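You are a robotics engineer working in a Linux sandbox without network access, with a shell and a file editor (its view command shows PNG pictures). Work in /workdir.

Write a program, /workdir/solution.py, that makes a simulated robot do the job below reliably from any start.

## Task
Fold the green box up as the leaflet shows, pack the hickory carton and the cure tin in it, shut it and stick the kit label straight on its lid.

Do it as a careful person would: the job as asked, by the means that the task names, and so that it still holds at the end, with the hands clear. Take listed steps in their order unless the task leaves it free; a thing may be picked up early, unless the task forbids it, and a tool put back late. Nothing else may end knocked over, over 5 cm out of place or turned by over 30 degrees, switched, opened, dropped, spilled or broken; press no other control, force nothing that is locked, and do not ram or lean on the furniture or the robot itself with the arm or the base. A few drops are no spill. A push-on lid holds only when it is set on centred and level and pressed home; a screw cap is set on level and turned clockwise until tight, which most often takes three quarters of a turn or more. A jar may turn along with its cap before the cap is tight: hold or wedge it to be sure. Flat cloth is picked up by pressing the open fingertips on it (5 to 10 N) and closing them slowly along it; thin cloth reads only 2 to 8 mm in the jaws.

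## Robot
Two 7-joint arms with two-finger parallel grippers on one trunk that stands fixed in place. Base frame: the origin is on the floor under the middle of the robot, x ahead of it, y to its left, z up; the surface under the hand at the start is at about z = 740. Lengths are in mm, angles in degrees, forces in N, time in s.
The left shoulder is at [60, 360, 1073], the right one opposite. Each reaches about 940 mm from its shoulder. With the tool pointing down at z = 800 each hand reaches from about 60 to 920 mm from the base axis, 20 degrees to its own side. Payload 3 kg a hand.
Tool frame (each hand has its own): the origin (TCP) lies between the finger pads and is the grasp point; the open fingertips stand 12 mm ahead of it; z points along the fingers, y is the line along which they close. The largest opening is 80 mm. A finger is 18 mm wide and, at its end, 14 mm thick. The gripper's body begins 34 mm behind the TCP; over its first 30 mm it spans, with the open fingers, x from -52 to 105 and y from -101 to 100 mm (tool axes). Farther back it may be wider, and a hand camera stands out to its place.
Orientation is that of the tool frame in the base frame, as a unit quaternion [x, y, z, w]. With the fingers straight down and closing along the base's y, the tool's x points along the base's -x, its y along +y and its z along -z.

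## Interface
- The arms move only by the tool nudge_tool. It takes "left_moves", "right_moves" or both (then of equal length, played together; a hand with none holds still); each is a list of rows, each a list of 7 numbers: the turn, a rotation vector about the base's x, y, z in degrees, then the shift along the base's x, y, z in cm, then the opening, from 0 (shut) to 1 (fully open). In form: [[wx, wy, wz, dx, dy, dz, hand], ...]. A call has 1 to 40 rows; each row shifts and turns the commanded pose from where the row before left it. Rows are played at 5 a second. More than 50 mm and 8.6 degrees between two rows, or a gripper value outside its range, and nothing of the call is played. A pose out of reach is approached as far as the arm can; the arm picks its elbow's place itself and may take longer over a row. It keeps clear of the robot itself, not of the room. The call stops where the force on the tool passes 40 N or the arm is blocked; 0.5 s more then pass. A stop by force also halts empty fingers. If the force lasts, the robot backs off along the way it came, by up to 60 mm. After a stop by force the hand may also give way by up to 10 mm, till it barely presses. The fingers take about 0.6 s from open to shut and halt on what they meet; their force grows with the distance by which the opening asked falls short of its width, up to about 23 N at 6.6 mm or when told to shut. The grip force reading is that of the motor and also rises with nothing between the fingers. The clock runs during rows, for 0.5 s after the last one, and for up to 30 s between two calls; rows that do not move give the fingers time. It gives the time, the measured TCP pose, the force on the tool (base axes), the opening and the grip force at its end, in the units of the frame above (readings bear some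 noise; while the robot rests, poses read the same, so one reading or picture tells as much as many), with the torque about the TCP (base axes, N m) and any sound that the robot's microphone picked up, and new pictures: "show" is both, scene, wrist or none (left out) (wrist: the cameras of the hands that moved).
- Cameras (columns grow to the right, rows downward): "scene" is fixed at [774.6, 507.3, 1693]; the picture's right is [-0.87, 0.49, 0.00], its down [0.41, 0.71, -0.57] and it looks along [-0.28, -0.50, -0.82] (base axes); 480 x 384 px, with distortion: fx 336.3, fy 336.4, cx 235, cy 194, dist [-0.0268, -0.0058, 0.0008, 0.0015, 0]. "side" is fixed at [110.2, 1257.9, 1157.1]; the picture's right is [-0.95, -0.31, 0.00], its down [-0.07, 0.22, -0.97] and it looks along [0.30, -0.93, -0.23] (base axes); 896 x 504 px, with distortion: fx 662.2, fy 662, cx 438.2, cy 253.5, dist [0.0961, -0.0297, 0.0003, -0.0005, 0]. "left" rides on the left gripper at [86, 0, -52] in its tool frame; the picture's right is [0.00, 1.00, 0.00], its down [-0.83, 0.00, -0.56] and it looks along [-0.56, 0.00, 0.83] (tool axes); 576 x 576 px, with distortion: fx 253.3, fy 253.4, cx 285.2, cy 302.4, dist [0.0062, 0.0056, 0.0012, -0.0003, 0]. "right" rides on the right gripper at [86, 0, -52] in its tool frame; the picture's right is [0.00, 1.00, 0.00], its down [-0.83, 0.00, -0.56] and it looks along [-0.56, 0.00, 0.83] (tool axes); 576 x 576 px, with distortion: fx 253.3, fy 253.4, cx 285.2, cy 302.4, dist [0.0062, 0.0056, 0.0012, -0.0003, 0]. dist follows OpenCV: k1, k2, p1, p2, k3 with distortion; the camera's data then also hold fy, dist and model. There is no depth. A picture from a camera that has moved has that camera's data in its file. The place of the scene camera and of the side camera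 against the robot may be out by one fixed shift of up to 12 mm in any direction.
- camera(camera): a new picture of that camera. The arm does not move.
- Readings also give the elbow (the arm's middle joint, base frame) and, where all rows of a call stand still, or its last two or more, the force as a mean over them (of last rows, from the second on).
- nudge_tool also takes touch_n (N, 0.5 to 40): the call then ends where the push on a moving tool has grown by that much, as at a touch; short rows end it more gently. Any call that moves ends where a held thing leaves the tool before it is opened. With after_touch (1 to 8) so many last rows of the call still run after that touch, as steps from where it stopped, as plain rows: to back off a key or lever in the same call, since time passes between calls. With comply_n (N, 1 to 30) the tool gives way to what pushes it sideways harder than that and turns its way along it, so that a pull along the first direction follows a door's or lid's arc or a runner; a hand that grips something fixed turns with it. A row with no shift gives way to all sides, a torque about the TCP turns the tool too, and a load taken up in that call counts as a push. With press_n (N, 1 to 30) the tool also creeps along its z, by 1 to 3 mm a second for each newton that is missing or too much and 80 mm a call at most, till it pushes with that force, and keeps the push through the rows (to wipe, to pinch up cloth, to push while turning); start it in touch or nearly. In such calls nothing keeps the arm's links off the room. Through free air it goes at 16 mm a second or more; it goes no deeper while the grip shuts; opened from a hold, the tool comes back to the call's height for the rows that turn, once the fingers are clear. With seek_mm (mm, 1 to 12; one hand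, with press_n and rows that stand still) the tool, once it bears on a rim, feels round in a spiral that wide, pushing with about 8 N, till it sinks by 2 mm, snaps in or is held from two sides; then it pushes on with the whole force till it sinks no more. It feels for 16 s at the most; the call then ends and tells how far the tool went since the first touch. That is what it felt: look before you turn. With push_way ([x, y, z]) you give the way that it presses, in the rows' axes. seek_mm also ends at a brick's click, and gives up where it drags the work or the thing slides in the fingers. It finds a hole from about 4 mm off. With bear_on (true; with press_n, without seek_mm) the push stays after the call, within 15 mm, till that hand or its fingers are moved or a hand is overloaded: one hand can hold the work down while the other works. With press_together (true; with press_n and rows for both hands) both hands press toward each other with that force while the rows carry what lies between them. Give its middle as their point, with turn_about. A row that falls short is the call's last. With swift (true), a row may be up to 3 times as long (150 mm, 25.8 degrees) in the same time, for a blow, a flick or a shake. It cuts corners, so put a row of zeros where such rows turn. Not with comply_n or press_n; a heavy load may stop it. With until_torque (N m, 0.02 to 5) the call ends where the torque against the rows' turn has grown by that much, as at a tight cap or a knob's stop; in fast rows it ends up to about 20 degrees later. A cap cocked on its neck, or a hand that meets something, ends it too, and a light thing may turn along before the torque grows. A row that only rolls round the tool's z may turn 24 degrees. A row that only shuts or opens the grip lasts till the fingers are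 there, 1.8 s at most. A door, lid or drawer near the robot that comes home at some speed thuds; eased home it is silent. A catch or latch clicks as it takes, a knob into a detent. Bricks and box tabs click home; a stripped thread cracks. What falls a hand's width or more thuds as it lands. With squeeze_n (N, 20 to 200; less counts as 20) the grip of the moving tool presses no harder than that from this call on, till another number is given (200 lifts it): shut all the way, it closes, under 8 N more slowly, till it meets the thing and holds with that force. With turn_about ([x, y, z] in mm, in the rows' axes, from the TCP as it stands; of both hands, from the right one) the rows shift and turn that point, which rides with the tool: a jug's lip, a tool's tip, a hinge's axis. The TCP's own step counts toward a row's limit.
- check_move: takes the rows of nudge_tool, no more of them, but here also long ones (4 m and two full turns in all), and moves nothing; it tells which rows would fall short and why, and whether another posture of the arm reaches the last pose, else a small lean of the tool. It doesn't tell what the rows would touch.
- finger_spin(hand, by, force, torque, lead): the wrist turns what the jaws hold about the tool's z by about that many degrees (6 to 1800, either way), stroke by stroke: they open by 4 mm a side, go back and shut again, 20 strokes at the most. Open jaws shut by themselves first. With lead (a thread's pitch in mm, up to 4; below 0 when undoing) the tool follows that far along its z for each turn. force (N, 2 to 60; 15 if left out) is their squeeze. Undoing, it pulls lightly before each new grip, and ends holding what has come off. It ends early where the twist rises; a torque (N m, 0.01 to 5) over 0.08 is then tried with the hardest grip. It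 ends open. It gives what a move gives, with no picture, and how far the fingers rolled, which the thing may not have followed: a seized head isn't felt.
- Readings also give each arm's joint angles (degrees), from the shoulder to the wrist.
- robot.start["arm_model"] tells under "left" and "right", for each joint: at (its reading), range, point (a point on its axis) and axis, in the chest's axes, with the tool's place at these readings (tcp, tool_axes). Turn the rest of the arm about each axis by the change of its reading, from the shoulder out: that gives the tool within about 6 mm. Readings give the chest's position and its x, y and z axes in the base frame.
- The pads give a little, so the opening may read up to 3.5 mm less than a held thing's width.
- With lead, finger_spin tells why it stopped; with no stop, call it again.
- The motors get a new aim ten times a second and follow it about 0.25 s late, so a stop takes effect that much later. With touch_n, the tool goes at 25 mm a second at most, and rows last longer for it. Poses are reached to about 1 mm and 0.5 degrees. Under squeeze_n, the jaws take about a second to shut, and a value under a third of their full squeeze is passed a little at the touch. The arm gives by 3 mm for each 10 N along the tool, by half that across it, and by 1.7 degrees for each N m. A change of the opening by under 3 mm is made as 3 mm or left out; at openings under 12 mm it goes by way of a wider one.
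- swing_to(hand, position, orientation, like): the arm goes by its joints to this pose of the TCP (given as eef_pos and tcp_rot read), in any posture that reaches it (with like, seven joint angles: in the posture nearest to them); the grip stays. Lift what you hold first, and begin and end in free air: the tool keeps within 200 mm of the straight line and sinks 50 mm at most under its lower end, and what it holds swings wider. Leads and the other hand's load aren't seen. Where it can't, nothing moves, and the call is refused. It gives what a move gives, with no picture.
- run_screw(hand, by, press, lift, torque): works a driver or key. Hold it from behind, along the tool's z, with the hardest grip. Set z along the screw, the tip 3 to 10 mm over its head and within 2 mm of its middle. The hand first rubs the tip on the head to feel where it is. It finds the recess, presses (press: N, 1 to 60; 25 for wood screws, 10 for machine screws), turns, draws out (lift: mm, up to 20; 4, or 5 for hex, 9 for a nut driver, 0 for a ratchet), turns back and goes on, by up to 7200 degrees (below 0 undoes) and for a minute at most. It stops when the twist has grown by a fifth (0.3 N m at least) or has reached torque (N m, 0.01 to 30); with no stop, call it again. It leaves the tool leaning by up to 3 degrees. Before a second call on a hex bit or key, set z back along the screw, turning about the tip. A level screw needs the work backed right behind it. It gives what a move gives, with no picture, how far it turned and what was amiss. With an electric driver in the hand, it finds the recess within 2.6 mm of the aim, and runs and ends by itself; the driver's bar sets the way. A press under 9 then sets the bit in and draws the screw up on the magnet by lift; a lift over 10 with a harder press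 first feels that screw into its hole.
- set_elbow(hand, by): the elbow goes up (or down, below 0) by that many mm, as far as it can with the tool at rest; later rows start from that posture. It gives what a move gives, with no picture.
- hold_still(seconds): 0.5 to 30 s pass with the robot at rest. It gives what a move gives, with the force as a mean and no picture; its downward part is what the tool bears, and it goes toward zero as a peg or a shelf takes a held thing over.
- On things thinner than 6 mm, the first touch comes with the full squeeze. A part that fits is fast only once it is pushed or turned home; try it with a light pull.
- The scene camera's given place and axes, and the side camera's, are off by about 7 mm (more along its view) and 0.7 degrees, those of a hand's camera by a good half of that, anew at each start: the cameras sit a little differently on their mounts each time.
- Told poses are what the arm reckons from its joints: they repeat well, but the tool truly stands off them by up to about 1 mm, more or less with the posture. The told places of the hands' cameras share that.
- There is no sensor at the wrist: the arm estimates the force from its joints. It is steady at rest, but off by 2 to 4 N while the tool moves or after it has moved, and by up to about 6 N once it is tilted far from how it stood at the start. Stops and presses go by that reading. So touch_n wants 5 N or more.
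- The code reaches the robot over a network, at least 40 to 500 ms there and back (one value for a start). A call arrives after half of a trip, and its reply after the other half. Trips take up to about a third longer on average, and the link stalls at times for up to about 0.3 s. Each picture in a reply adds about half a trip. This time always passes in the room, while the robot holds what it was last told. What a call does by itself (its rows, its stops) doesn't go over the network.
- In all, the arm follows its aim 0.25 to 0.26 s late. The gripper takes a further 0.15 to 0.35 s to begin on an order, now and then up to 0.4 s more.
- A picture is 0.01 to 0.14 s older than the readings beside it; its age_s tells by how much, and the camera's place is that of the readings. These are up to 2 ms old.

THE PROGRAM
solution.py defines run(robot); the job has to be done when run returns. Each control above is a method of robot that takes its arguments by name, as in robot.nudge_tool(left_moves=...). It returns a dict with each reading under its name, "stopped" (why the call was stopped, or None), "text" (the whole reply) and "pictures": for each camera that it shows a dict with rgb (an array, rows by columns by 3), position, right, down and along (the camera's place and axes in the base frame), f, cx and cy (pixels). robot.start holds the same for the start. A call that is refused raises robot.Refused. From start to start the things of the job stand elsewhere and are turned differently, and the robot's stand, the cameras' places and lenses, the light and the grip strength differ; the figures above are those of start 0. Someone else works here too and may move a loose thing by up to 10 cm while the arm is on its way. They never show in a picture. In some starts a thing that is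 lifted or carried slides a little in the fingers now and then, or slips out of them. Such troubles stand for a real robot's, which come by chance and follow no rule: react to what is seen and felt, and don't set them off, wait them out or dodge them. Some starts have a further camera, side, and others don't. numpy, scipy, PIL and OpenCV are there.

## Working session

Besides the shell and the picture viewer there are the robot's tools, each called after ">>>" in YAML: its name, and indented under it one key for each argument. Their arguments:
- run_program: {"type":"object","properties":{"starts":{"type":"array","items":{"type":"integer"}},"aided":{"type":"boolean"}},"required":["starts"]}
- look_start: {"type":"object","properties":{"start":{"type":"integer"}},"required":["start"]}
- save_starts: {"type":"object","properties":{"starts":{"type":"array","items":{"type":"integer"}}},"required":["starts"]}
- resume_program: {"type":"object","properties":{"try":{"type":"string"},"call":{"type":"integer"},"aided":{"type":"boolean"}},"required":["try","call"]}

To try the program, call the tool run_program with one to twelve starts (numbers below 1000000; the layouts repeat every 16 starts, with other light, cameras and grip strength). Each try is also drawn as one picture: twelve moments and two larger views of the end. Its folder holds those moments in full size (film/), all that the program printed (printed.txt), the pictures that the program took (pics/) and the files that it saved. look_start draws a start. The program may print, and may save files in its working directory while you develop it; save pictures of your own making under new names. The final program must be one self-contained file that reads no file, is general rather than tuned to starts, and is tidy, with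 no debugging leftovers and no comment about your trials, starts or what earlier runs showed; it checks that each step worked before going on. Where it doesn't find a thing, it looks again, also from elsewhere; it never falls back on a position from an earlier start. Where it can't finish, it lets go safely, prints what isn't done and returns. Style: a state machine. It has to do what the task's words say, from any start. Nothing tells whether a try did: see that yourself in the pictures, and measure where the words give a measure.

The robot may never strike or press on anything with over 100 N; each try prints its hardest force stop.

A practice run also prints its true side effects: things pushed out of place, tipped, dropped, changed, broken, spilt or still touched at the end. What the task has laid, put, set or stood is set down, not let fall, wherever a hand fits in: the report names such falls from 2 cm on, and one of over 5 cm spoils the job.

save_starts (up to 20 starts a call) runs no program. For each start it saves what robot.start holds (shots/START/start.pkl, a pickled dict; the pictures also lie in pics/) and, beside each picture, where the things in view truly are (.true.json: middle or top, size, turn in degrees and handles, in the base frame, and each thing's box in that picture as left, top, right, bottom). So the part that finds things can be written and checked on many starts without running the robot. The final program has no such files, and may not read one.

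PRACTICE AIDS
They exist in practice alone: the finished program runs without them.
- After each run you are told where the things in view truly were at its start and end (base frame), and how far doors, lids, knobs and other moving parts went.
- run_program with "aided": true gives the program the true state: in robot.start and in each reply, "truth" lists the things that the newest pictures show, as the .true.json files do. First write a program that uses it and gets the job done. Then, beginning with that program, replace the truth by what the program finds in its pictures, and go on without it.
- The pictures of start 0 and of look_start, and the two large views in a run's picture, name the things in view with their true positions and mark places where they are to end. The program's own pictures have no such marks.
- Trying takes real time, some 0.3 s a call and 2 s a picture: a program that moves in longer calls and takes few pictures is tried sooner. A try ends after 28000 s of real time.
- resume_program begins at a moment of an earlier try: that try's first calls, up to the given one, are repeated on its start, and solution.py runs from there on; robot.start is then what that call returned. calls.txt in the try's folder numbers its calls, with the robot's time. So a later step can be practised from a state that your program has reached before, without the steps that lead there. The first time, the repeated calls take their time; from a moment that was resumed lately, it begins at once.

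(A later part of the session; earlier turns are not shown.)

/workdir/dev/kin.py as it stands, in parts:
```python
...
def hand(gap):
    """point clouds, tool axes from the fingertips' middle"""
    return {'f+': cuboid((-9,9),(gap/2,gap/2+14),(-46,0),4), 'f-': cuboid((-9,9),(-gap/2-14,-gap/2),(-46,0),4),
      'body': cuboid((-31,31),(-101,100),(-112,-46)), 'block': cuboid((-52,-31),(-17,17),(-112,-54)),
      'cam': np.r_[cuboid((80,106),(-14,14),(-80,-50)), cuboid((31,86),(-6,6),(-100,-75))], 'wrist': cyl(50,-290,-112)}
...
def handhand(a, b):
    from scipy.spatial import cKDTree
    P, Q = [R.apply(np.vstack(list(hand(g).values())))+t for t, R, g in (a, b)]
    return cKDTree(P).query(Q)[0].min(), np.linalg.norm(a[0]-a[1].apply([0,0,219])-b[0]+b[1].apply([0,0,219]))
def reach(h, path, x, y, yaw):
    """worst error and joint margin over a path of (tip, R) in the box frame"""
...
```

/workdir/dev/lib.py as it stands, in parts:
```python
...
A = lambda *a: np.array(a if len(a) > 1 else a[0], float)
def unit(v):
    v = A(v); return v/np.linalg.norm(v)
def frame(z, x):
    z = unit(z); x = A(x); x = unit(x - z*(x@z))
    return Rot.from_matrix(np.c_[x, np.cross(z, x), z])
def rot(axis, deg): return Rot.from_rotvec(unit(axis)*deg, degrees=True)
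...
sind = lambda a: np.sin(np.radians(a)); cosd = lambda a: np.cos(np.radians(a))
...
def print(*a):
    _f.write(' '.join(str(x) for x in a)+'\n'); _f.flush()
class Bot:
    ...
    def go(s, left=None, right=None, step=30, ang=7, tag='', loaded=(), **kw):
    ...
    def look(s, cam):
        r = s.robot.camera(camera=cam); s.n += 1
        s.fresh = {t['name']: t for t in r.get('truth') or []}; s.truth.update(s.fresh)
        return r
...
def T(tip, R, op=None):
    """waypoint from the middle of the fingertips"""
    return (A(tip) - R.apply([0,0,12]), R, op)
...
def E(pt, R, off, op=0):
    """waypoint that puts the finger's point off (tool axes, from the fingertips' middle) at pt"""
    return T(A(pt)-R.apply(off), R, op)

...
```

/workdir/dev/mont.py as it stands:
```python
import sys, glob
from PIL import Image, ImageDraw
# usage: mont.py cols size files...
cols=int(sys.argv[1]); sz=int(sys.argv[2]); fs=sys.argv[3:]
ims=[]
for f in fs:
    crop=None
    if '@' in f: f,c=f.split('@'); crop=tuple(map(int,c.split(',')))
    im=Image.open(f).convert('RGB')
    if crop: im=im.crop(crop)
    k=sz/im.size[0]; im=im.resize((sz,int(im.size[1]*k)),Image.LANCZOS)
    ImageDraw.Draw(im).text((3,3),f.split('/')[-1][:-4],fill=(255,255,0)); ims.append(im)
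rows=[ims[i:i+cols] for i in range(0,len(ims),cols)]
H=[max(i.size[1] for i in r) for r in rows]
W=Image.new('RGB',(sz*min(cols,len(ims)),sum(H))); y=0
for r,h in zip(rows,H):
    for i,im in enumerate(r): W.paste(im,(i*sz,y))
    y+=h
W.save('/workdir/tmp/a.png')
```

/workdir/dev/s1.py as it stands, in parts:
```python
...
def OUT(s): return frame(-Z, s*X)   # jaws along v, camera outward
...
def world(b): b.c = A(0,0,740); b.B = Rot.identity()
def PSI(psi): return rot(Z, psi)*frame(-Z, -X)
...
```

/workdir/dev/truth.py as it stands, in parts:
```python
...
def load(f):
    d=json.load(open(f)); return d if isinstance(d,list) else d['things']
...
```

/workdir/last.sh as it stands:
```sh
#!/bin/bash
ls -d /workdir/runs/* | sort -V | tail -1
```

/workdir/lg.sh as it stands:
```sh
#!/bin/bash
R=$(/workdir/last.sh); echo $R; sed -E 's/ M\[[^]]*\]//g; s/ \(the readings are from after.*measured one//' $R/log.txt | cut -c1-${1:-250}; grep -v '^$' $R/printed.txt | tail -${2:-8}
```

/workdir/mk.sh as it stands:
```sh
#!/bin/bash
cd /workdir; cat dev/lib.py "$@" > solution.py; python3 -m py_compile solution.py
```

```bash
cd /workdir && python3 - <<'E'
import json,glob
for k in range(16):
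    seen={}
    for f in glob.glob('shots/%d/pics/*.true.json'%k):
        d=json.load(open(f))
        d=d if isinstance(d,list) else d.get('things',d)
        for t in d:
            seen[t['name']]=t
    print(k,[(n,seen[n]['centre'],seen[n]['yaw']) for n in ('kit label','label feeder') if n in seen], [n for n in seen if 'leaf' in n])
print(seen['kit label'],seen['label feeder'])
E
```

```text
0 [('kit label', [393.0, -383.0, 815.0], -61.0)] []
1 [('kit label', [603.0, -306.0, 815.0], -118.0), ('label feeder', [626.0, -318.0, 777.0], -118.0)] []
2 [('kit label', [327.0, -272.0, 815.0], -113.0)] []
3 [('kit label', [498.0, -247.0, 815.0], -116.0), ('label feeder', [521.0, -258.0, 777.0], -116.0)] ['curing kit leaflet']
4 [('kit label', [553.0, -361.0, 815.0], -128.0)] []
5 [('kit label', [367.0, -332.0, 815.0], -78.0), ('label feeder', [393.0, -326.0, 777.0], -78.0)] []
6 [('kit label', [519.0, -405.0, 815.0], -93.0)] []
7 [('kit label', [486.0, -283.0, 815.0], -123.0)] []
8 [('kit label', [685.0, -276.0, 815.0], -65.0)] []
9 [('kit label', [452.0, -319.0, 815.0], -111.0), ('label feeder', [477.0, -328.0, 777.0], -111.0)] ['curing kit leaflet']
10 [('kit label', [633.0, -425.0, 815.0], -74.0)] []
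11 [('kit label', [452.0, -461.0, 815.0], -85.0), ('label feeder', [478.0, -459.0, 777.0], -85.0)] []
12 [('kit label', [699.0, -276.0, 815.0], -54.0), ('label feeder', [720.0, -261.0, 777.0], -54.0)] []
13 [('kit label', [673.0, -256.0, 815.0], -63.0), ('label feeder', [697.0, -245.0, 777.0], -63.0)] []
14 [('kit label', [566.0, -254.0, 815.0], -58.0), ('label feeder', [588.0, -241.0, 777.0], -58.0)] []
15 [('kit label', [573.0, -451.0, 815.0], -89.0), ('label feeder', [599.0, -450.0, 777.0], -89.0)] []
{'name': 'kit label', 'centre': [573.0, -451.0, 815.0], 'size': [76.0, 114.0, 0.0], 'yaw': -89.0, 'tilt': 0, 'foot_top_z': [814.0, 816.0]} {'name': 'label feeder', 'centre': [599.0, -450.0, 777.0], 'size': [120.0, 118.0, 75.0], 'yaw': -89.0, 'tilt': 0, 'foot_top_z': [740.0, 815.0]}
```

>>> resume_program:
  try: "069_start13"
  call: 252
  aided: true

```text
start 13: the program ran to its end; ended at 635 s after 5 calls; force stops 0; side effects: none; picture: runs/070_start13/film.png
truly, at the start (base frame, mm): green box middle [557.0, 101.0, 741.0], turned -84.0 degrees; hickory carton middle [721.0, 413.0, 750.0], turned -80.0 degrees; green box inside top [561.0, 101.0, 743.0], turned -84.0 degrees; cure tin middle [501.0, 439.0, 750.0], turned 119.0 degrees; kit label middle [673.0, -256.0, 815.0], turned -63.0 degrees; green box right wall top middle [577.0, -75.0, 741.0], turned to 0.0 degrees (shut 90.0, open 0.0); green box right inner wall middle [581.0, -110.0, 741.0], turned to 0.0 degrees (shut 90.0, open 0.0); green box right outer wall middle [573.0, -40.0, 741.0], turned to 0.0 degrees (shut 90.0, open 0.0); green box right front ear middle [475.0, -44.0, 741.0], turned to -0.0 degrees (shut 90.0, open 0.0); green box right back ear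 middle [669.0, -23.0, 741.0], turned to 0.0 degrees (shut 90.0, open 0.0); label feeder middle [697.0, -245.0, 777.0], turned -63.0 degrees; green box front wall middle [459.0, 90.0, 741.0], turned to 0.0 degrees (shut 90.0, open 0.0); green box back wall middle [656.0, 111.0, 741.0], turned to -0.0 degrees (shut 90.0, open 0.0); green box left inner wall middle [534.0, 311.0, 741.0], turned to 0.0 degrees (shut 90.0, open 0.0); green box right lid wing middle [767.0, 2.0, 741.0], turned to 0.0 degrees (shut 90.0, open 0.0); green box left wall top middle [538.0, 276.0, 741.0], turned to 0.0 degrees (shut 90.0, open 0.0)
truly, at the end (base frame, mm): cure tin middle [513.0, 582.0, 750.0], turned 91.0 degrees; kit label middle [673.0, -256.0, 815.0], turned -63.0 degrees; label feeder middle [697.0, -245.0, 777.0], turned -63.0 degrees; curing kit leaflet middle [990.0, 134.0, 873.0], turned -85.0 degrees; filter lid middle [607.0, -515.0, 759.0], turned -90.0 degrees; green box right wall top middle [484.0, -56.0, 807.0], turned to 89.4 degrees (shut 90.0, open 0.0); green box right outer wall middle [484.0, -59.0, 774.0], turned to 89.6 degrees (shut 90.0, open 0.0); green box right lid wing middle [484.0, -48.0, 780.0], turned to 89.5 degrees (shut 90.0, open 0.0); green box back wall middle [551.0, 49.0, 774.0], turned to 91.1 degrees (shut 90.0, open 0.0); green box left wall top middle [485.0, 155.0, 807.0], turned to 89.1 degrees (shut 90.0, open 0.0); green box lid middle [485.0, 50.0, 804.0], turned to 91.0 degrees (shut 90.0, open 0.0); green box left outer wall middle [485.0, 158.0, 774.0], turned to 89.6 degrees (shut 90.0, open 0.0); green box left inner wall middle [485.0, 151.0, 775.0], turned to 90.3 degrees (shut 90.0, open 0.0); green box front wall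 middle [418.0, 50.0, 774.0], turned to 89.3 degrees (shut 90.0, open 0.0); hopper sleeve middle [692.0, -680.0, 795.0], turned -90.0 degrees; strainer basket middle [522.0, -680.0, 754.0], turned -90.0 degrees
truly, parts that move: green box right wall top turns from 90 (shut) to 0 (open) degrees: 0 at the start, 0 to 89.4 on the way, 89.4 at the end; green box right inner wall turns from 90 (shut) to 0 (open) degrees: 0 at the start, 0 to 0 on the way, 0 at the end; green box right outer wall turns from 90 (shut) to 0 (open) degrees: 0 at the start, 0 to 89.6 on the way, 89.6 at the end; green box right front ear turns from 90 (shut) to 0 (open) degrees: -0 at the start, -0 to -0 on the way, -0 at the end; green box right back ear turns from 90 (shut) to 0 (open) degrees: 0 at the start, 0 to 0 on the way, 0 at the end; green box front wall turns from 90 (shut) to 0 (open) degrees: 0 at the start, 0 to 89.4 on the way, 89.3 at the end; green box back wall turns from 90 (shut) to 0 (open) degrees: -0 at the start, -0 to 91.2 on the way, 91.1 at the end; green box left inner wall turns from 90 (shut) to 0 (open) degrees: 0 at the start, 0 to 90.4 on the way, 90.3 at the end
```

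```bash
cd /workdir && ./lg.sh 260; ls $(./last.sh)/pics | grep png
```

```text
/workdir/runs/070_start13
{'name': 'kit label', 'centre': [673.0, -256.0, 815.0], 'size': [76.0, 114.0, 0.0], 'yaw': -63.0, 'tilt': 0, 'foot_top_z': [814.0, 816.0]}
{'name': 'label feeder', 'centre': [697.0, -245.0, 777.0], 'size': [120.0, 118.0, 75.0], 'yaw': -63.0, 'tilt': 0, 'foot_top_z': [740.0, 815.0]}
#3 top t=625 | r[634.1 -276.6 141.7] F[-0.1 1.0 2.4] g80.0 ## F=89 B=91 lid=91 LFe=90 LO=90 RO=90 LT=89 RT=89 LI=90 Lw=92 Rw=90 box[485 50 1] y-90 t0
#4 front t=631 | r[612.1 -288.6 136.9] F[0.7 1.1 -0.1] g80.0 ## F=89 B=91 lid=91 LFe=90 LO=90 RO=90 LT=89 RT=89 LI=90 Lw=92 Rw=90 box[485 50 1] y-90 t0
#5 leaflet t=634 | l[805.0 199.6 232.8] F[-1.4 -1.2 0.3] g80.0 ## F=89 B=91 lid=91 LO=90 RO=90 LT=89 RT=89 LI=90 Rw=90 
322_side.png
323_scene.png
325_right.png
326_right.png
327_left.png
```

```bash
cd /workdir && d=runs/070_start13/pics; python3 dev/mont.py 3 620 $d/325_right.png $d/326_right.png $d/327_left.png
```

```text
(no output)
```

View /workdir/tmp/a.png

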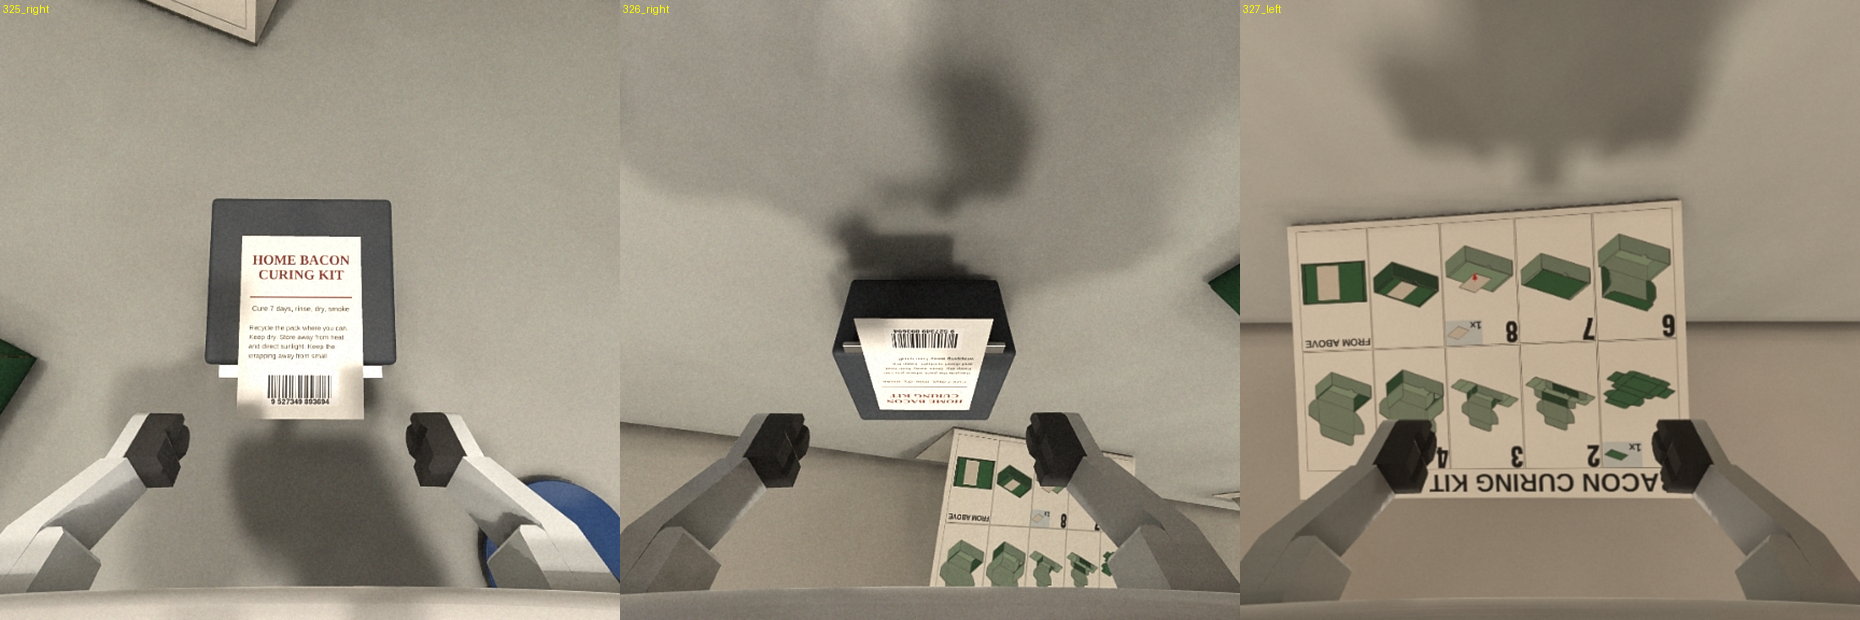

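```bash
cd /workdir && python3 - <<'E'
import cv2,numpy as np
im=cv2.imread('runs/070_start13/pics/327_left.png')
c=im[195:335,45:265][::-1,::-1]
cv2.imwrite('tmp/a.png',cv2.resize(c,None,fx=6,fy=6,interpolation=cv2.INTER_CUBIC))
E
```

```text
(no output)
```

View /workdir/tmp/a.png

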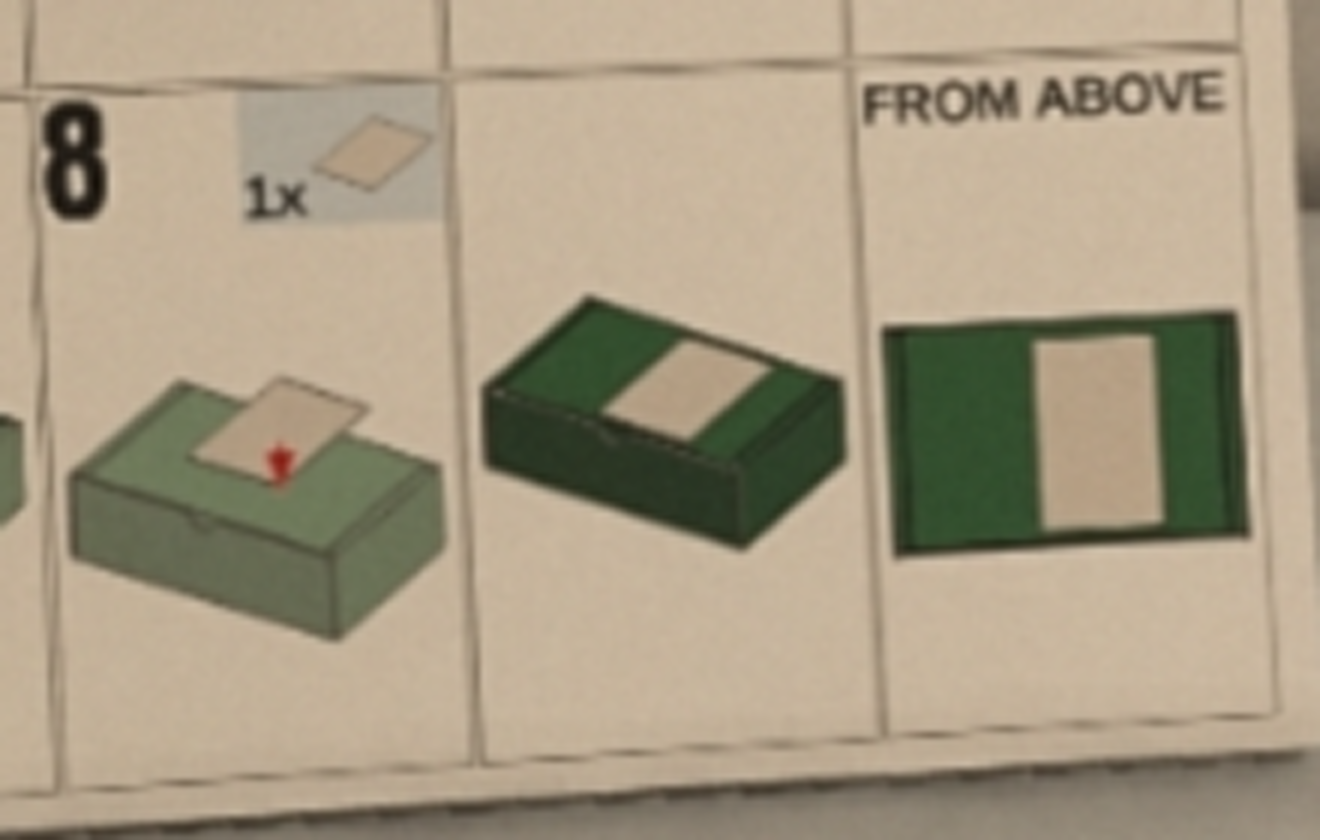

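```bash
cd /workdir && cat > dev/s4.py <<'E'
def aim(eye, at, up):
    """tool waypoint that puts the hand camera at eye, looking at at"""
    d = unit(A(at)-A(eye)); C = frame(d, up); R = C*rot(Y, 34)
    return (A(eye)-R.apply([86,0,-52]), R, 1)
def label_state(b):
    t = b.fresh.get('kit label')
    if t: print('   label', b.B.inv().apply(A(t['centre'])-b.c), t['size'], t['yaw'], t['tilt'], t.get('foot_top_z'))
    t = b.fresh.get('label feeder')
    if t: print('   feeder', b.B.inv().apply(A(t['centre'])-b.c), t['yaw'], t['tilt'])
def watch(b, cam='left'):
    b.look(cam); label_state(b)
E
cat > dev/x.py <<'E'
def main(b):
    b.look('scene'); world(b); t = b.truth['kit label']
    b.go(left=[T((450,200,220), PSI(0), 1)], right=[T((520,-250,220), PSI(90), 1)], step=40)
    b.c = A(t['centre'][0], t['centre'][1], 740); b.B = rot(Z, t['yaw'])
    R = rot(X,25)*OUT(1)
    b.go(left=[aim((-230,-40,130), (0,-30,90), -Z)], right=[T((0,-80,130), R, 0.7)], step=40, tag='near')
    P = lambda v, z, g: E((0,v,z), R, (0,g/2,0), g/80)
    b.go(right=[P(-70,58,56), P(-53,58,56)], step=10, tag='below'); watch(b)
    b.go(right=[P(-50,60,56), P(-46,65,56)], step=3, tag='lift1'); watch(b)
    b.go(right=[P(-42,71,56), P(-38,76,56)], step=3, tag='lift2'); watch(b)
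    b.go(right=[P(-38,76,g) for g in (48,40,32,24,16,8,0,0)], tag='pinch'); watch(b)
    b.go(right=[P(-34,96,0)], step=4, tag='peel1'); watch(b)
    b.go(right=[P(-10,140,0)], step=6, tag='peel2'); watch(b)
    b.go(right=[P(0,200,0)], step=10, tag='peel3'); watch(b)
E
./mk.sh dev/s1.py dev/s2.py dev/s3.py dev/s4.py dev/x.py
```

```text
(no output)
```

>>> resume_program:
  try: "069_start13"
  call: 252
  aided: true

```text
start 13: the program ran to its end; ended at 643 s after 17 calls; force stops 0; side effects: ck label is still touched; picture: runs/071_start13/film.png
truly, at the start (base frame, mm): green box middle [557.0, 101.0, 741.0], turned -84.0 degrees; hickory carton middle [721.0, 413.0, 750.0], turned -80.0 degrees; green box inside top [561.0, 101.0, 743.0], turned -84.0 degrees; cure tin middle [501.0, 439.0, 750.0], turned 119.0 degrees; kit label middle [673.0, -256.0, 815.0], turned -63.0 degrees; green box right wall top middle [577.0, -75.0, 741.0], turned to 0.0 degrees (shut 90.0, open 0.0); green box right inner wall middle [581.0, -110.0, 741.0], turned to 0.0 degrees (shut 90.0, open 0.0); green box right outer wall middle [573.0, -40.0, 741.0], turned to 0.0 degrees (shut 90.0, open 0.0); green box right front ear middle [475.0, -44.0, 741.0], turned to -0.0 degrees (shut 90.0, open 0.0); green box right back ear middle [669.0, -23.0, 741.0], turned to 0.0 degrees (shut 90.0, open 0.0); label feeder middle [697.0, -245.0, 777.0], turned -63.0 degrees; green box front wall middle [459.0, 90.0, 741.0], turned to 0.0 degrees (shut 90.0, open 0.0); green box back wall middle [656.0, 111.0, 741.0], turned to -0.0 degrees (shut 90.0, open 0.0); green box left inner wall middle [534.0, 311.0, 741.0], turned to 0.0 degrees (shut 90.0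, open 0.0); green box right lid wing middle [767.0, 2.0, 741.0], turned to 0.0 degrees (shut 90.0, open 0.0); green box left wall top middle [538.0, 276.0, 741.0], turned to 0.0 degrees (shut 90.0, open 0.0)
truly, at the end (base frame, mm): cure tin middle [513.0, 582.0, 750.0], turned 91.0 degrees; kit label middle [682.0, -252.0, 910.0], turned -63.0 degrees; green box right wall top middle [484.0, -56.0, 807.0], turned to 89.4 degrees (shut 90.0, open 0.0); label feeder middle [697.0, -245.0, 777.0], turned -63.0 degrees; green box right outer wall middle [484.0, -59.0, 774.0], turned to 89.6 degrees (shut 90.0, open 0.0); green box right lid wing middle [484.0, -48.0, 780.0], turned to 89.5 degrees (shut 90.0, open 0.0); green box back wall middle [551.0, 49.0, 774.0], turned to 91.1 degrees (shut 90.0, open 0.0); green box lid middle [485.0, 50.0, 804.0], turned to 91.0 degrees (shut 90.0, open 0.0); green box front wall middle [418.0, 50.0, 774.0], turned to 89.3 degrees (shut 90.0, open 0.0); filter lid middle [607.0, -515.0, 759.0], turned -90.0 degrees; green box left wall top middle [485.0, 155.0, 807.0], turned to 89.1 degrees (shut 90.0, open 0.0); green box left inner wall middle [485.0, 151.0, 775.0], turned to 90.3 degrees (shut 90.0, open 0.0); green box left outer wall middle [485.0, 158.0, 774.0], turned to 89.6 degrees (shut 90.0, open 0.0); hopper sleeve middle [692.0, -680.0, 795.0], turned -90.0 degrees
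truly, parts that move: green box right wall top turns from 90 (shut) to 0 (open) degrees: 0 at the start, 0 to 89.4 on the way, 89.4 at the end; green box right inner wall turns from 90 (shut) to 0 (open) degrees: 0 at the start, 0 to 90 on the way, 90 at the end; green box right outer wall turns from 90 (shut) to 0 (open) degrees: 0 at the start, 0 to 89.6 on the way, 89.6 at the end; green box right front ear turns from 90 (shut) to 0 (open) degrees: -0 at the start, -0 to -0 on the way, -0 at the end; green box right back ear turns from 90 (shut) to 0 (open) degrees: 0 at the start, 0 to 0 on the way, 0 at the end; green box front wall turns from 90 (shut) to 0 (open) degrees: 0 at the start, 0 to 89.3 on the way, 89.3 at the end; green box back wall turns from 90 (shut) to 0 (open) degrees: -0 at the start, -0 to 91.1 on the way, 91.1 at the end; green box left inner wall turns from 90 (shut) to 0 (open) degrees: 0 at the start, 0 to 90.3 on the way, 90.3 at the end
```

```bash
cd /workdir && ./lg.sh 160; ls $(./last.sh)/pics | grep png; cat dev/mont.py
```

```text
/workdir/runs/071_start13
#3 near t=622 | l[-124.4 -36.6 148.0] F[-0.9 -0.2 0.3] g80.0 | r[0.6 -79.7 130.8] F[-1.8 -0.1 1.9] g56.0 ## F=89 B=91 lid=91 tuck=89 RO=90 LT=89 RT=89 LI=90 RI=
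#4 below t=625 | r[-0.9 -27.2 69.1] F[-0.8 -0.0 2.1] g56.0 ## F=89 B=91 lid=91 tuck=89 RO=90 LT=89 RT=89 LI=90 RI=90 Lw=92 Rw=90 box[-358 -29 1] y-90 t0
   label [0.0 0.0 75.0] [76.0, 114.0, 0.0] -63.0 0 [814.0, 816.0]
   feeder [1.1 26.4 37.0] -63.0 0
#6 lift1 t=627 | r[0.5 -20.9 77.5] F[-0.4 0.6 1.1] g56.0 ## F=89 B=91 lid=91 LO=90 RO=90 LT=89 RT=89 LI=90 Rw=90 box[-358 -29 1] y-90 t0
   label [0.5 0.9 79.0] [76.0, 114.0, 0.0] -63.0 0 [815.0, 822.0]
   feeder [1.1 26.4 37.0] -63.0 0
#8 lift2 t=630 | r[-0.1 -12.4 87.3] F[-0.8 0.9 0.9] g56.0 ## F=89 B=91 lid=91 LO=90 RO=90 LT=89 RT=89 LI=90 Rw=90 box[-358 -29 1] y-90 t0
   label [0.5 3.1 85.0] [76.0, 114.0, 0.0] -63.0 0 [815.0, 836.0]
   feeder [1.1 26.4 37.0] -63.0 0
#10 pinch t=633 | r[0.2 -33.5 85.9] F[-0.7 7.4 18.4] g0.8 ## F=89 B=91 lid=91 LO=90 RO=90 LT=89 RT=89 LI=90 Rw=90 box[-358 -29 1] y-90 t0
   label [0.3 -21.5 110.0] [76.0, 114.0, 0.0] -63.0 68 [815.0, 885.0]
   feeder [1.1 26.4 37.0] -63.0 0
#12 peel1 t=635 | r[-0.0 -38.3 86.6] F[-0.8 0.4 1.2] g0.4 ## F=89 B=91 lid=91 LO=90 RO=90 LT=89 RT=89 LI=90 Rw=90 box[-358 -29 1] y-90 t0
   label [-0.0 -2.2 93.0] [76.0, 114.0, 0.0] -63.0 0 [815.0, 850.0]
   feeder [1.1 26.4 37.0] -63.0 0
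#14 peel2 t=639 | r[-0.8 -9.9 139.2] F[0.2 0.2 1.0] g0.4 ## F=89 B=91 lid=91 LO=90 RO=90 LT=89 RT=89 LI=90 Rw=90 box[-358 -29 1] y-90 t0
   label [-0.8 13.9 119.0] [76.0, 114.0, 0.0] -63.0 52 [815.0, 903.0]
   feeder [1.1 26.4 37.0] -63.0 0
#16 peel3 t=642 | r[0.4 0.3 200.0] F[-0.8 0.5 1.8] g0.4 ## F=89 B=91 lid=91 LO=90 RO=90 LT=89 RT=89 LI=90 Rw=90 box[-358 -29 1] y-90 t0
   label [0.5 9.8 170.0] [76.0, 114.0, 0.0] -63.0 70 [857.0, 964.0]
   feeder [1.1 26.4 37.0] -63.0 0
323_side.png
324_scene.png
328_left.png
330_left.png
332_left.png
334_left.png
336_left.png
338_left.png
340_left.png
import sys, glob
from PIL import Image, ImageDraw
# usage: mont.py cols size files...
cols=int(sys.argv[1]); sz=int(sys.argv[2]); fs=sys.argv[3:]
ims=[]
for f in fs:
    crop=None
    if '@' in f: f,c=f.split('@'); crop=tuple(map(int,c.split(',')))
    im=Image.open(f).convert('RGB')
    if crop: im=im.crop(crop)
    k=sz/im.size[0]; im=im.resize((sz,int(im.size[1]*k)),Image.LANCZOS)
    ImageDraw.Draw(im).text((3,3),f.split('/')[-1][:-4],fill=(255,255,0)); ims.append(im)
rows=[ims[i:i+cols] for i in range(0,len(ims),cols)]
H=[max(i.size[1] for i in r) for r in rows]
W=Image.new('RGB',(sz*min(cols,len(ims)),sum(H))); y=0
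for r,h in zip(rows,H):
    for i,im in enumerate(r): W.paste(im,(i*sz,y))
    y+=h
W.save('/workdir/tmp/a.png')
```

```bash
cd /workdir && d=runs/071_start13/pics; python3 dev/mont.py 4 400 $(for k in 328 330 332 334 336 338 340; do echo $d/${k}_left.png@170,130,410,430; done); python3 -c "
from PIL import Image
im=Image.open('tmp/a.png'); im.rotate(180).save('tmp/a.png')"
```

```text
(no output)
```

View /workdir/tmp/a.png

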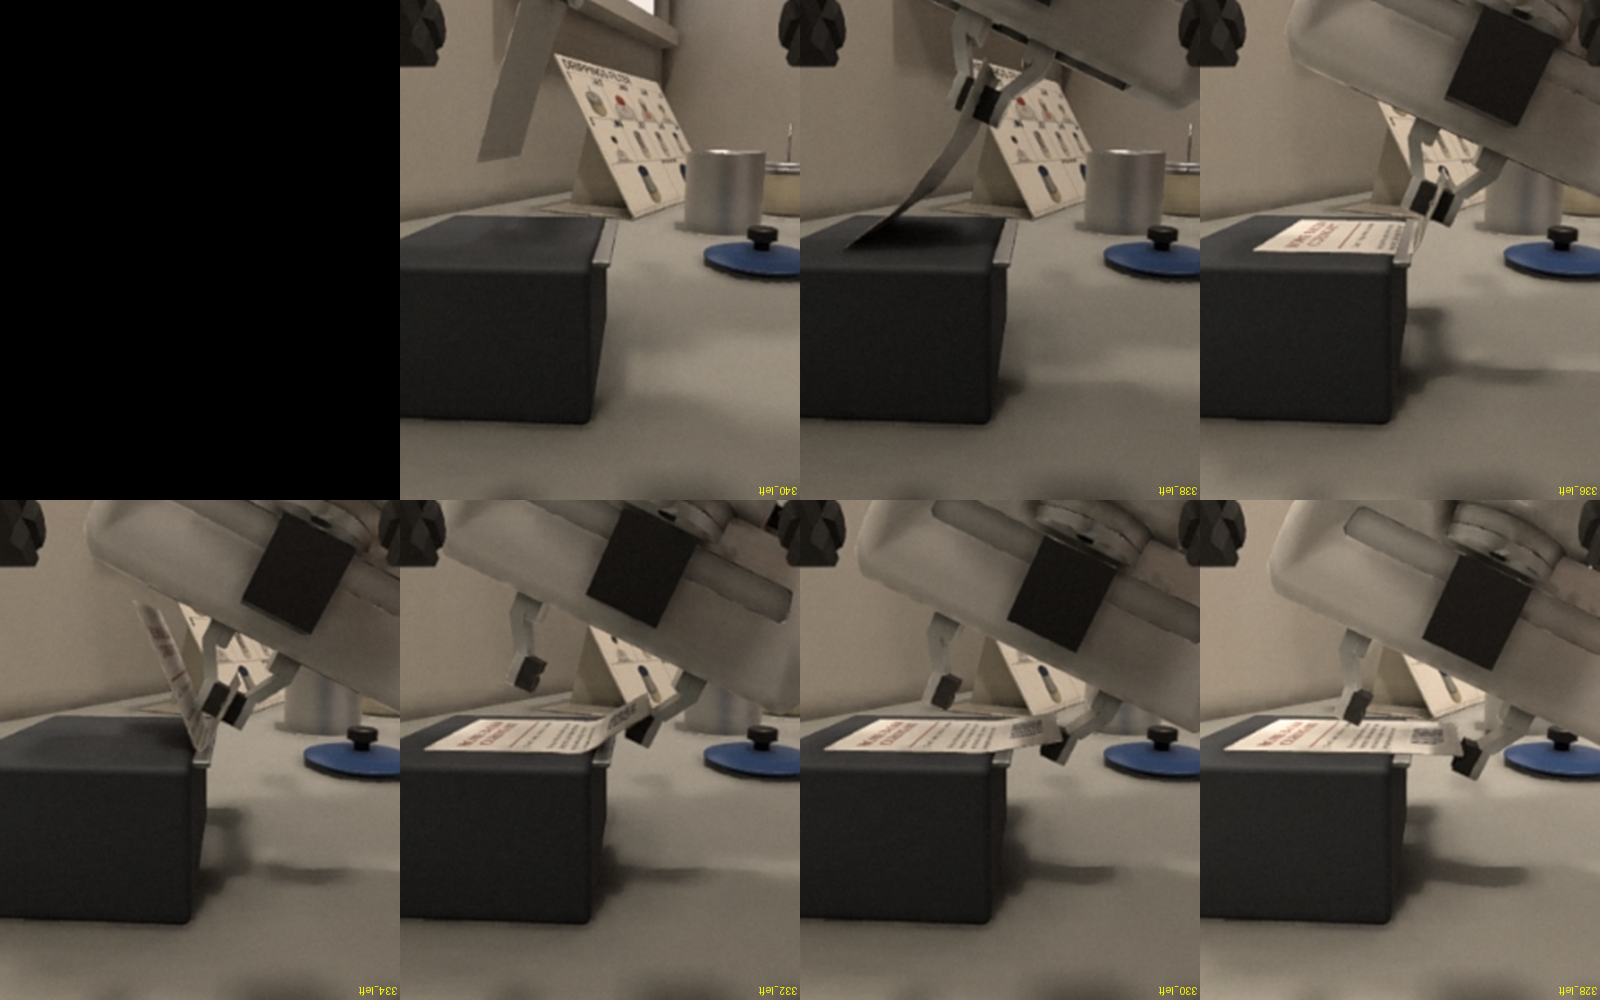

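```bash
cd /workdir && cat > dev/x.py <<'E'
def main(b):
    b.c = A(485,50,740); b.B = rot(Z,-90); b.op['right'] = 0
    R = rot(X,45)*OUT(1); U = 19
    b.go(left=[T((-200,60,250), PSI(0), 1)], step=40)
    b.go(left=[aim((-250,10,140), (0,0,80), -Z)], right=[T((U,4,190), R, 0)], step=30, tag='near'); watch(b)
    P = lambda a, r, g=0: T((U,59-r*cosd(a),68+r*sind(a)), R, g/80)
    b.go(right=[T((U,4,140), R, 0)], step=6, tag='touch'); watch(b)
    b.go(right=[P(45,89), P(38,89), P(30,88.5)], step=4, tag='30'); watch(b)
    b.go(right=[P(22,88), P(17,87), P(12,86)], step=4, tag='12'); watch(b)
    b.go(right=[P(12,86,8), P(12,86,16), P(12,86,16)], step=4, tag='open'); watch(b)
    b.go(right=[T((U,-45,84), R, 0.2)], step=4, tag='out1'); watch(b)
    b.go(right=[T((U,-75,84), R, 0.2)], step=4, tag='out2'); watch(b)
    b.go(right=[T((U,-100,120), R, 0.2)], step=8, tag='out3'); watch(b)
E
./mk.sh dev/s1.py dev/s2.py dev/s3.py dev/s4.py dev/x.py
```

```text
(no output)
```

>>> resume_program:
  try: "071_start13"
  call: 269
  aided: true

```text
start 13: the program ran to its end; ended at 670 s after 17 calls; force stops 0; side effects: none; picture: runs/072_start13/film.png
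truly, at the start (base frame, mm): green box middle [557.0, 101.0, 741.0], turned -84.0 degrees; hickory carton middle [721.0, 413.0, 750.0], turned -80.0 degrees; green box inside top [561.0, 101.0, 743.0], turned -84.0 degrees; cure tin middle [501.0, 439.0, 750.0], turned 119.0 degrees; kit label middle [673.0, -256.0, 815.0], turned -63.0 degrees; green box right wall top middle [577.0, -75.0, 741.0], turned to 0.0 degrees (shut 90.0, open 0.0); green box right inner wall middle [581.0, -110.0, 741.0], turned to 0.0 degrees (shut 90.0, open 0.0); green box right outer wall middle [573.0, -40.0, 741.0], turned to 0.0 degrees (shut 90.0, open 0.0); green box right front ear middle [475.0, -44.0, 741.0], turned to -0.0 degrees (shut 90.0, open 0.0); green box right back ear middle [669.0, -23.0, 741.0], turned to 0.0 degrees (shut 90.0, open 0.0); label feeder middle [697.0, -245.0, 777.0], turned -63.0 degrees; green box front wall middle [459.0, 90.0, 741.0], turned to 0.0 degrees (shut 90.0, open 0.0); green box back wall middle [656.0, 111.0, 741.0], turned to -0.0 degrees (shut 90.0, open 0.0); green box left inner wall middle [534.0, 311.0, 741.0], turned to 0.0 degrees (shut 90.0, open 0.0); green box right lid wing middle [767.0, 2.0, 741.0], turned to 0.0 degrees (shut 90.0, open 0.0); green box left wall top middle [538.0, 276.0, 741.0], turned to 0.0 degrees (shut 90.0, open 0.0)
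truly, at the end (base frame, mm): green box middle [430.0, 45.0, 741.0], turned -95.0 degrees; cure tin middle [513.0, 582.0, 750.0], turned 91.0 degrees; kit label middle [408.0, 27.0, 840.0], turned -96.0 degrees; green box lid middle [431.0, 45.0, 804.0], turned to 90.9 degrees (shut 90.0, open 0.0); green box front wall middle [364.0, 51.0, 774.0], turned to 89.3 degrees (shut 90.0, open 0.0); green box tuck flap middle [367.0, 50.0, 773.0], turned to 88.7 degrees (shut 90.0, open 0.0); green box right wall top middle [421.0, -60.0, 807.0], turned to 89.3 degrees (shut 90.0, open 0.0); green box left wall top middle [440.0, 150.0, 807.0], turned to 89.1 degrees (shut 90.0, open 0.0); green box right lid wing middle [422.0, -52.0, 780.0], turned to 89.5 degrees (shut 90.0, open 0.0); green box right front ear middle [384.0, -57.0, 773.0], turned to 89.6 degrees (shut 90.0, open 0.0); green box right inner wall middle [421.0, -56.0, 775.0], turned to 90.0 degrees (shut 90.0, open 0.0); green box right outer wall middle [421.0, -63.0, 774.0], turned to 89.6 degrees (shut 90.0, open 0.0); green box left outer wall middle [440.0, 153.0, 774.0], turned to 89.6 degrees (shut 90.0, open 0.0); green box left lid wing middle [439.0, 140.0, 780.0], turned to 92.4 degrees (shut 90.0, open 0.0); green box left inner wall middle [439.0, 146.0, 775.0], turned to 90.3 degrees (shut 90.0, open 0.0); green box back wall middle [496.0, 39.0, 774.0], turned to 91.0 degrees (shut 90.0, open 0.0)
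truly, parts that move: green box right wall top turns from 90 (shut) to 0 (open) degrees: 0 at the start, 0 to 89.4 on the way, 89.3 at the end; green box right inner wall turns from 90 (shut) to 0 (open) degrees: 0 at the start, 0 to 90 on the way, 90 at the end; green box right outer wall turns from 90 (shut) to 0 (open) degrees: 0 at the start, 0 to 89.6 on the way, 89.6 at the end; green box right front ear turns from 90 (shut) to 0 (open) degrees: -0 at the start, -0 to 89.6 on the way, 89.6 at the end; green box right back ear turns from 90 (shut) to 0 (open) degrees: 0 at the start, 0 to 0 on the way, 0 at the end; green box front wall turns from 90 (shut) to 0 (open) degrees: 0 at the start, 0 to 89.3 on the way, 89.3 at the end; green box back wall turns from 90 (shut) to 0 (open) degrees: -0 at the start, -0 to 91.1 on the way, 91 at the end; green box left inner wall turns from 90 (shut) to 0 (open) degrees: 0 at the start, 0 to 90.3 on the way, 90.3 at the end
```

```bash
cd /workdir && ./lg.sh 400 | sed 's/##.*box/ box/' | grep -v feeder; d=$(./last.sh)/pics; python3 dev/mont.py 4 450 $(ls -r $d/*left.png | tail -8 | sed 's/$/@150,170,430,390/'); python3 -c "
from PIL import Image
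im=Image.open('tmp/a.png'); im.rotate(180).save('tmp/a.png')"
```

```text
/workdir/runs/072_start13
#2 near t=649 | l[-143.2 5.8 151.1] F[-1.1 -0.6 0.9] g80.0 | r[19.9 3.6 191.0] F[0.2 2.1 1.8] g0.4  box[0 0 1] y-90 t0
   label [20.0 20.0 163.0] [76.0, 114.0, 0.0] -90.0 55 [858.0, 949.0]
#4 touch t=652 | r[18.6 4.4 139.2] F[-2.0 2.4 3.1] g0.4  box[0 0 1] y-90 t0
   label [19.0 22.0 113.0] [76.0, 114.0, 0.0] -90.0 54 [808.0, 897.0]
#6 30 t=656 | r[18.9 -18.4 112.7] F[-0.4 1.6 3.3] g0.4  box[0 0 1] y-90 t0
   label [19.0 10.0 99.0] [76.0, 114.0, 0.0] -90.0 33 [808.0, 871.0]
#8 12 t=659 | r[18.9 -24.8 85.8] F[-2.0 1.4 2.8] g0.4  box[1 0 1] y-90 t0
   label [19.0 8.0 86.0] [76.0, 114.0, 0.0] -90.0 13 [807.0, 844.0]
#10 open t=661 | r[19.2 -24.7 85.7] F[-1.9 2.3 1.7] g16.4  box[1 0 1] y-91 t0
   label [19.0 4.0 82.0] [76.0, 114.0, 0.0] -91.0 20 [808.0, 836.0]
#12 out1 t=664 | r[19.4 -45.2 83.8] F[-1.9 1.4 2.8] g16.4  box[2 -20 1] y-91 t0
   label [20.0 -16.0 81.0] [76.0, 114.0, 0.0] -91.0 15 [808.0, 834.0]
#14 out2 t=667 | r[18.3 -75.6 83.3] F[-0.7 1.4 1.6] g16.4  box[3 -49 1] y-94 t0
   label [22.0 -46.0 81.0] [76.0, 114.0, 0.0] -94.0 15 [808.0, 834.0]
#16 out3 t=670 | r[19.5 -100.0 120.4] F[-2.3 2.3 2.2] g16.4  box[5 -55 1] y-95 t0
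   label [23.0 -77.0 100.0] [76.0, 114.0, 0.0] -96.0 36 [807.0, 873.0]
```

View /workdir/tmp/a.png

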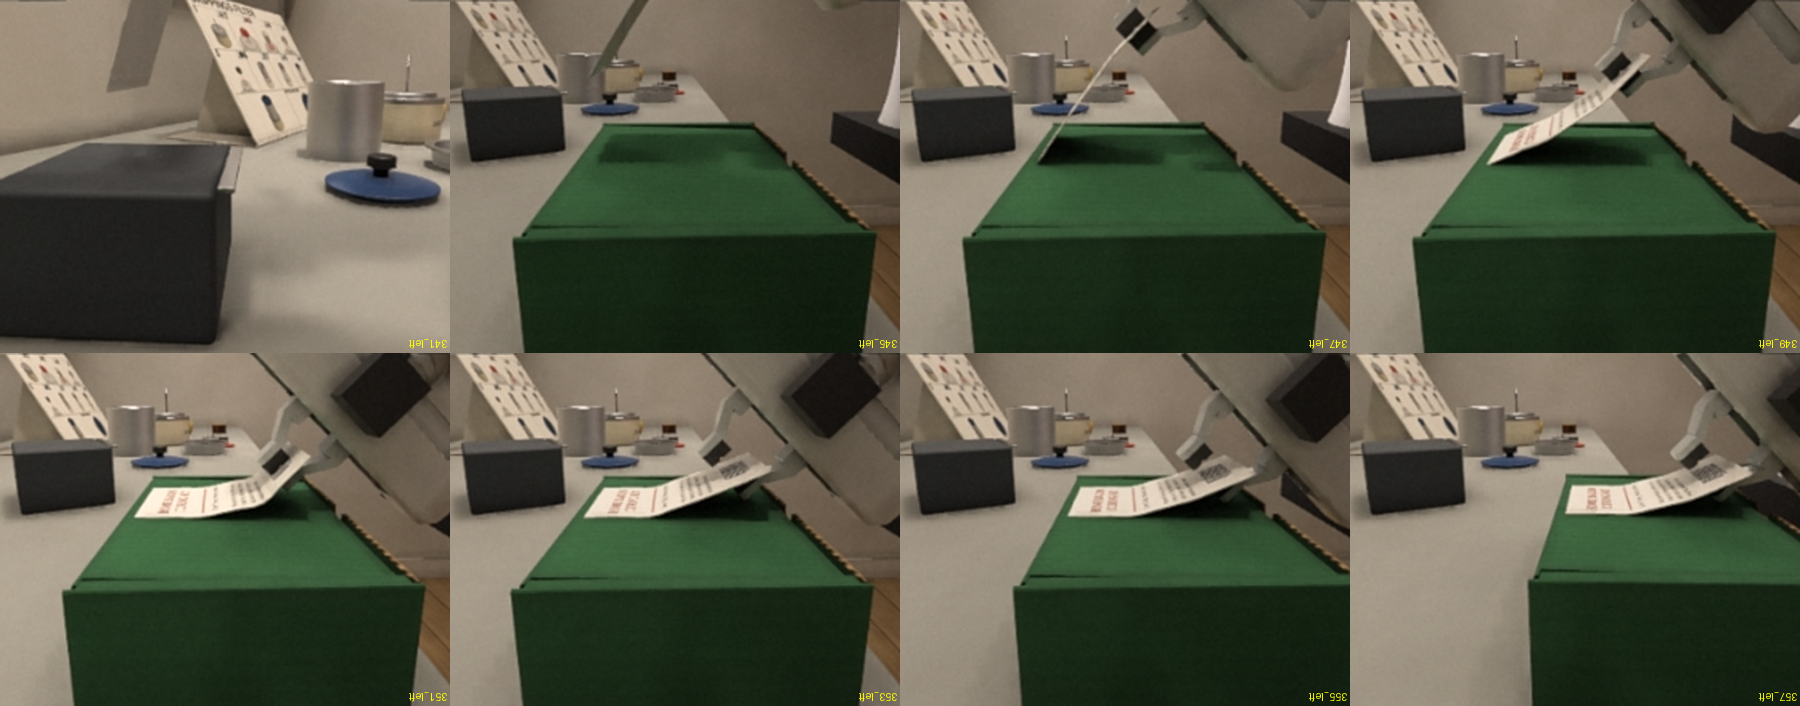

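```bash
cd /workdir && cat > tmp/k6.py <<'E'
import sys; sys.path.insert(0,'/workdir/dev')
from kin import *
DOWN = frame(-Z, -Y); OUT = lambda s: frame(-Z, s*X)
def lean(deg, way=0): return rot(np.cross(Z, rot(Z, way).apply(X)), deg)
hd=(A(19,-25,86), rot(X,45)*OUT(1), 16)
for way in (180,150,135,120,90):
  for l in (20,30,40):
    R=lean(l,way)*frame(-Z, rot(Z,way).apply(X))
    tip=A(19,40,70)
    print(way,l,A(handhand((tip,R,0),hd)), [reach('left',[(tip,R)],x,y,-90) for x,y in ((485,50),(520,50))], min((R.apply(C)+tip)[:,2].min() for k,C in hand(0).items() if k[0]!='f').round())
for x,y in ((485,50),(520,50),(520,0),(460,0)):
    print(x,y,reach('right',[(A(19,4,140),hd[1]),hd[:2],(A(19,-90,84),hd[1])],x,y,-90))
# label picks
L=[(393,-383,-61),(603,-306,-118),(327,-272,-113),(498,-247,-116),(553,-361,-128),(367,-332,-78),(519,-405,-93),(486,-283,-123),(685,-276,-65),(452,-319,-111),(633,-425,-74),(452,-461,-85),(699,-276,-54),(673,-256,-63),(566,-254,-58),(573,-451,-89)]
for x,y,w in L:
    print(x,y,w,[reach('right',[(A(0,-35,70),rot(X,l)*OUT(1)),(A(0,-25,95),rot(X,l)*OUT(1)),(A(0,0,200),rot(X,l)*OUT(1))],x,y,w) for l in (25,12,0)])
E
python3 tmp/k6.py
```

```text
180 20 [  0.9 234.9] ['err0 m47(j4) wz280', 'err0 m53(j4) wz279'] 81.0
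180 30 [  1.3 246.3] ['err0 m48(j4) wz281', 'err0 m53(j4) wz279'] 60.0
180 40 [  0.7 261.1] ['err0 m48(j4) wz277', 'err0 m54(j4) wz275'] 40.0
150 20 [  1.5 267.6] ['err0 m53(j4) wz290', 'err0 m60(j4) wz289'] 81.0
150 30 [  4.8 291.1] ['err0 m55(j4) wz287', 'err0 m62(j4) wz286'] 60.0
150 40 [ 12.7 314.8] ['err0 m57(j4) wz279', 'err0 m64(j2) wz278'] 40.0
135 20 [  5.5 280.1] ['err0 m56(j4) wz294', 'err0 m63(j4) wz294'] 81.0
135 30 [ 19.3 307.8] ['err0 m60(j4) wz291', 'err0 m63(j2) wz290'] 60.0
135 40 [ 32.1 334.6] ['err0 m64(j4) wz281', 'err0 m60(j2) wz280'] 40.0
120 20 [  7.5 289.3] ['err0 m60(j4) wz298', 'err0 m64(j2) wz297'] 81.0
120 30 [ 23.1 320. ] ['err0 m65(j2) wz294', 'err0 m61(j2) wz294'] 60.0
120 40 [ 37.3 349. ] ['err0 m61(j2) wz284', 'err0 m56(j2) wz283'] 40.0
90 20 [ 13.8 296.8] ['err0 m55(j7) wz303', 'err0 m55(j7) wz303'] 81.0
90 30 [ 30.7 329.9] ['err0 m53(j7) wz300', 'err0 m53(j7) wz300'] 60.0
90 40 [ 45.2 360.6] ['err276 m0(j7) wz294', 'err292 m0(j7) wz294'] 40.0
485 50 err0 m37(j4) wz289
520 50 err0 m40(j4) wz287
520 0 err0 m34(j4) wz291
460 0 err0 m28(j4) wz293
393 -383 -61 ['err30 m0(j4) wz234', 'err2 m0(j4) wz281', 'err0 m2(j4) wz289']
603 -306 -118 ['err0 m35(j4) wz281', 'err0 m35(j4) wz276', 'err0 m40(j4) wz289']
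327 -272 -113 ['err151 m0(j4) wz301', 'err103 m0(j4) wz296', 'err118 m0(j4) wz316']
498 -247 -116 ['err0 m20(j4) wz292', 'err0 m21(j4) wz283', 'err0 m23(j4) wz289']
553 -361 -128 ['err0 m26(j4) wz288', 'err0 m27(j4) wz280', 'err0 m30(j4) wz289']
367 -332 -78 ['err227 m0(j4) wz244', 'err139 m0(j4) wz292', 'err63 m0(j4) wz301']
519 -405 -93 ['err0 m14(j4) wz283', 'err0 m16(j4) wz266', 'err0 m23(j4) wz289']
486 -283 -123 ['err0 m17(j4) wz293', 'err0 m18(j4) wz285', 'err0 m20(j4) wz289']
685 -276 -65 ['err0 m30(j6) wz231', 'err0 m49(j6) wz268', 'err0 m57(j4) wz289']
452 -319 -111 ['err0 m7(j4) wz297', 'err0 m9(j4) wz283', 'err0 m12(j4) wz289']
633 -425 -74 ['err0 m27(j6) wz231', 'err0 m39(j4) wz270', 'err0 m46(j4) wz289']
452 -461 -85 ['err0 m5(j4) wz231', 'err0 m10(j4) wz280', 'err0 m13(j4) wz289']
699 -276 -54 ['err0 m35(j6) wz238', 'err0 m52(j6) wz271', 'err0 m61(j4) wz289']
673 -256 -63 ['err0 m30(j6) wz231', 'err0 m47(j4) wz268', 'err0 m55(j4) wz289']
566 -254 -58 ['err0 m17(j6) wz233', 'err0 m28(j4) wz270', 'err0 m34(j4) wz289']
573 -451 -89 ['err0 m16(j6) wz232', 'err0 m27(j4) wz268', 'err0 m34(j4) wz289']
```

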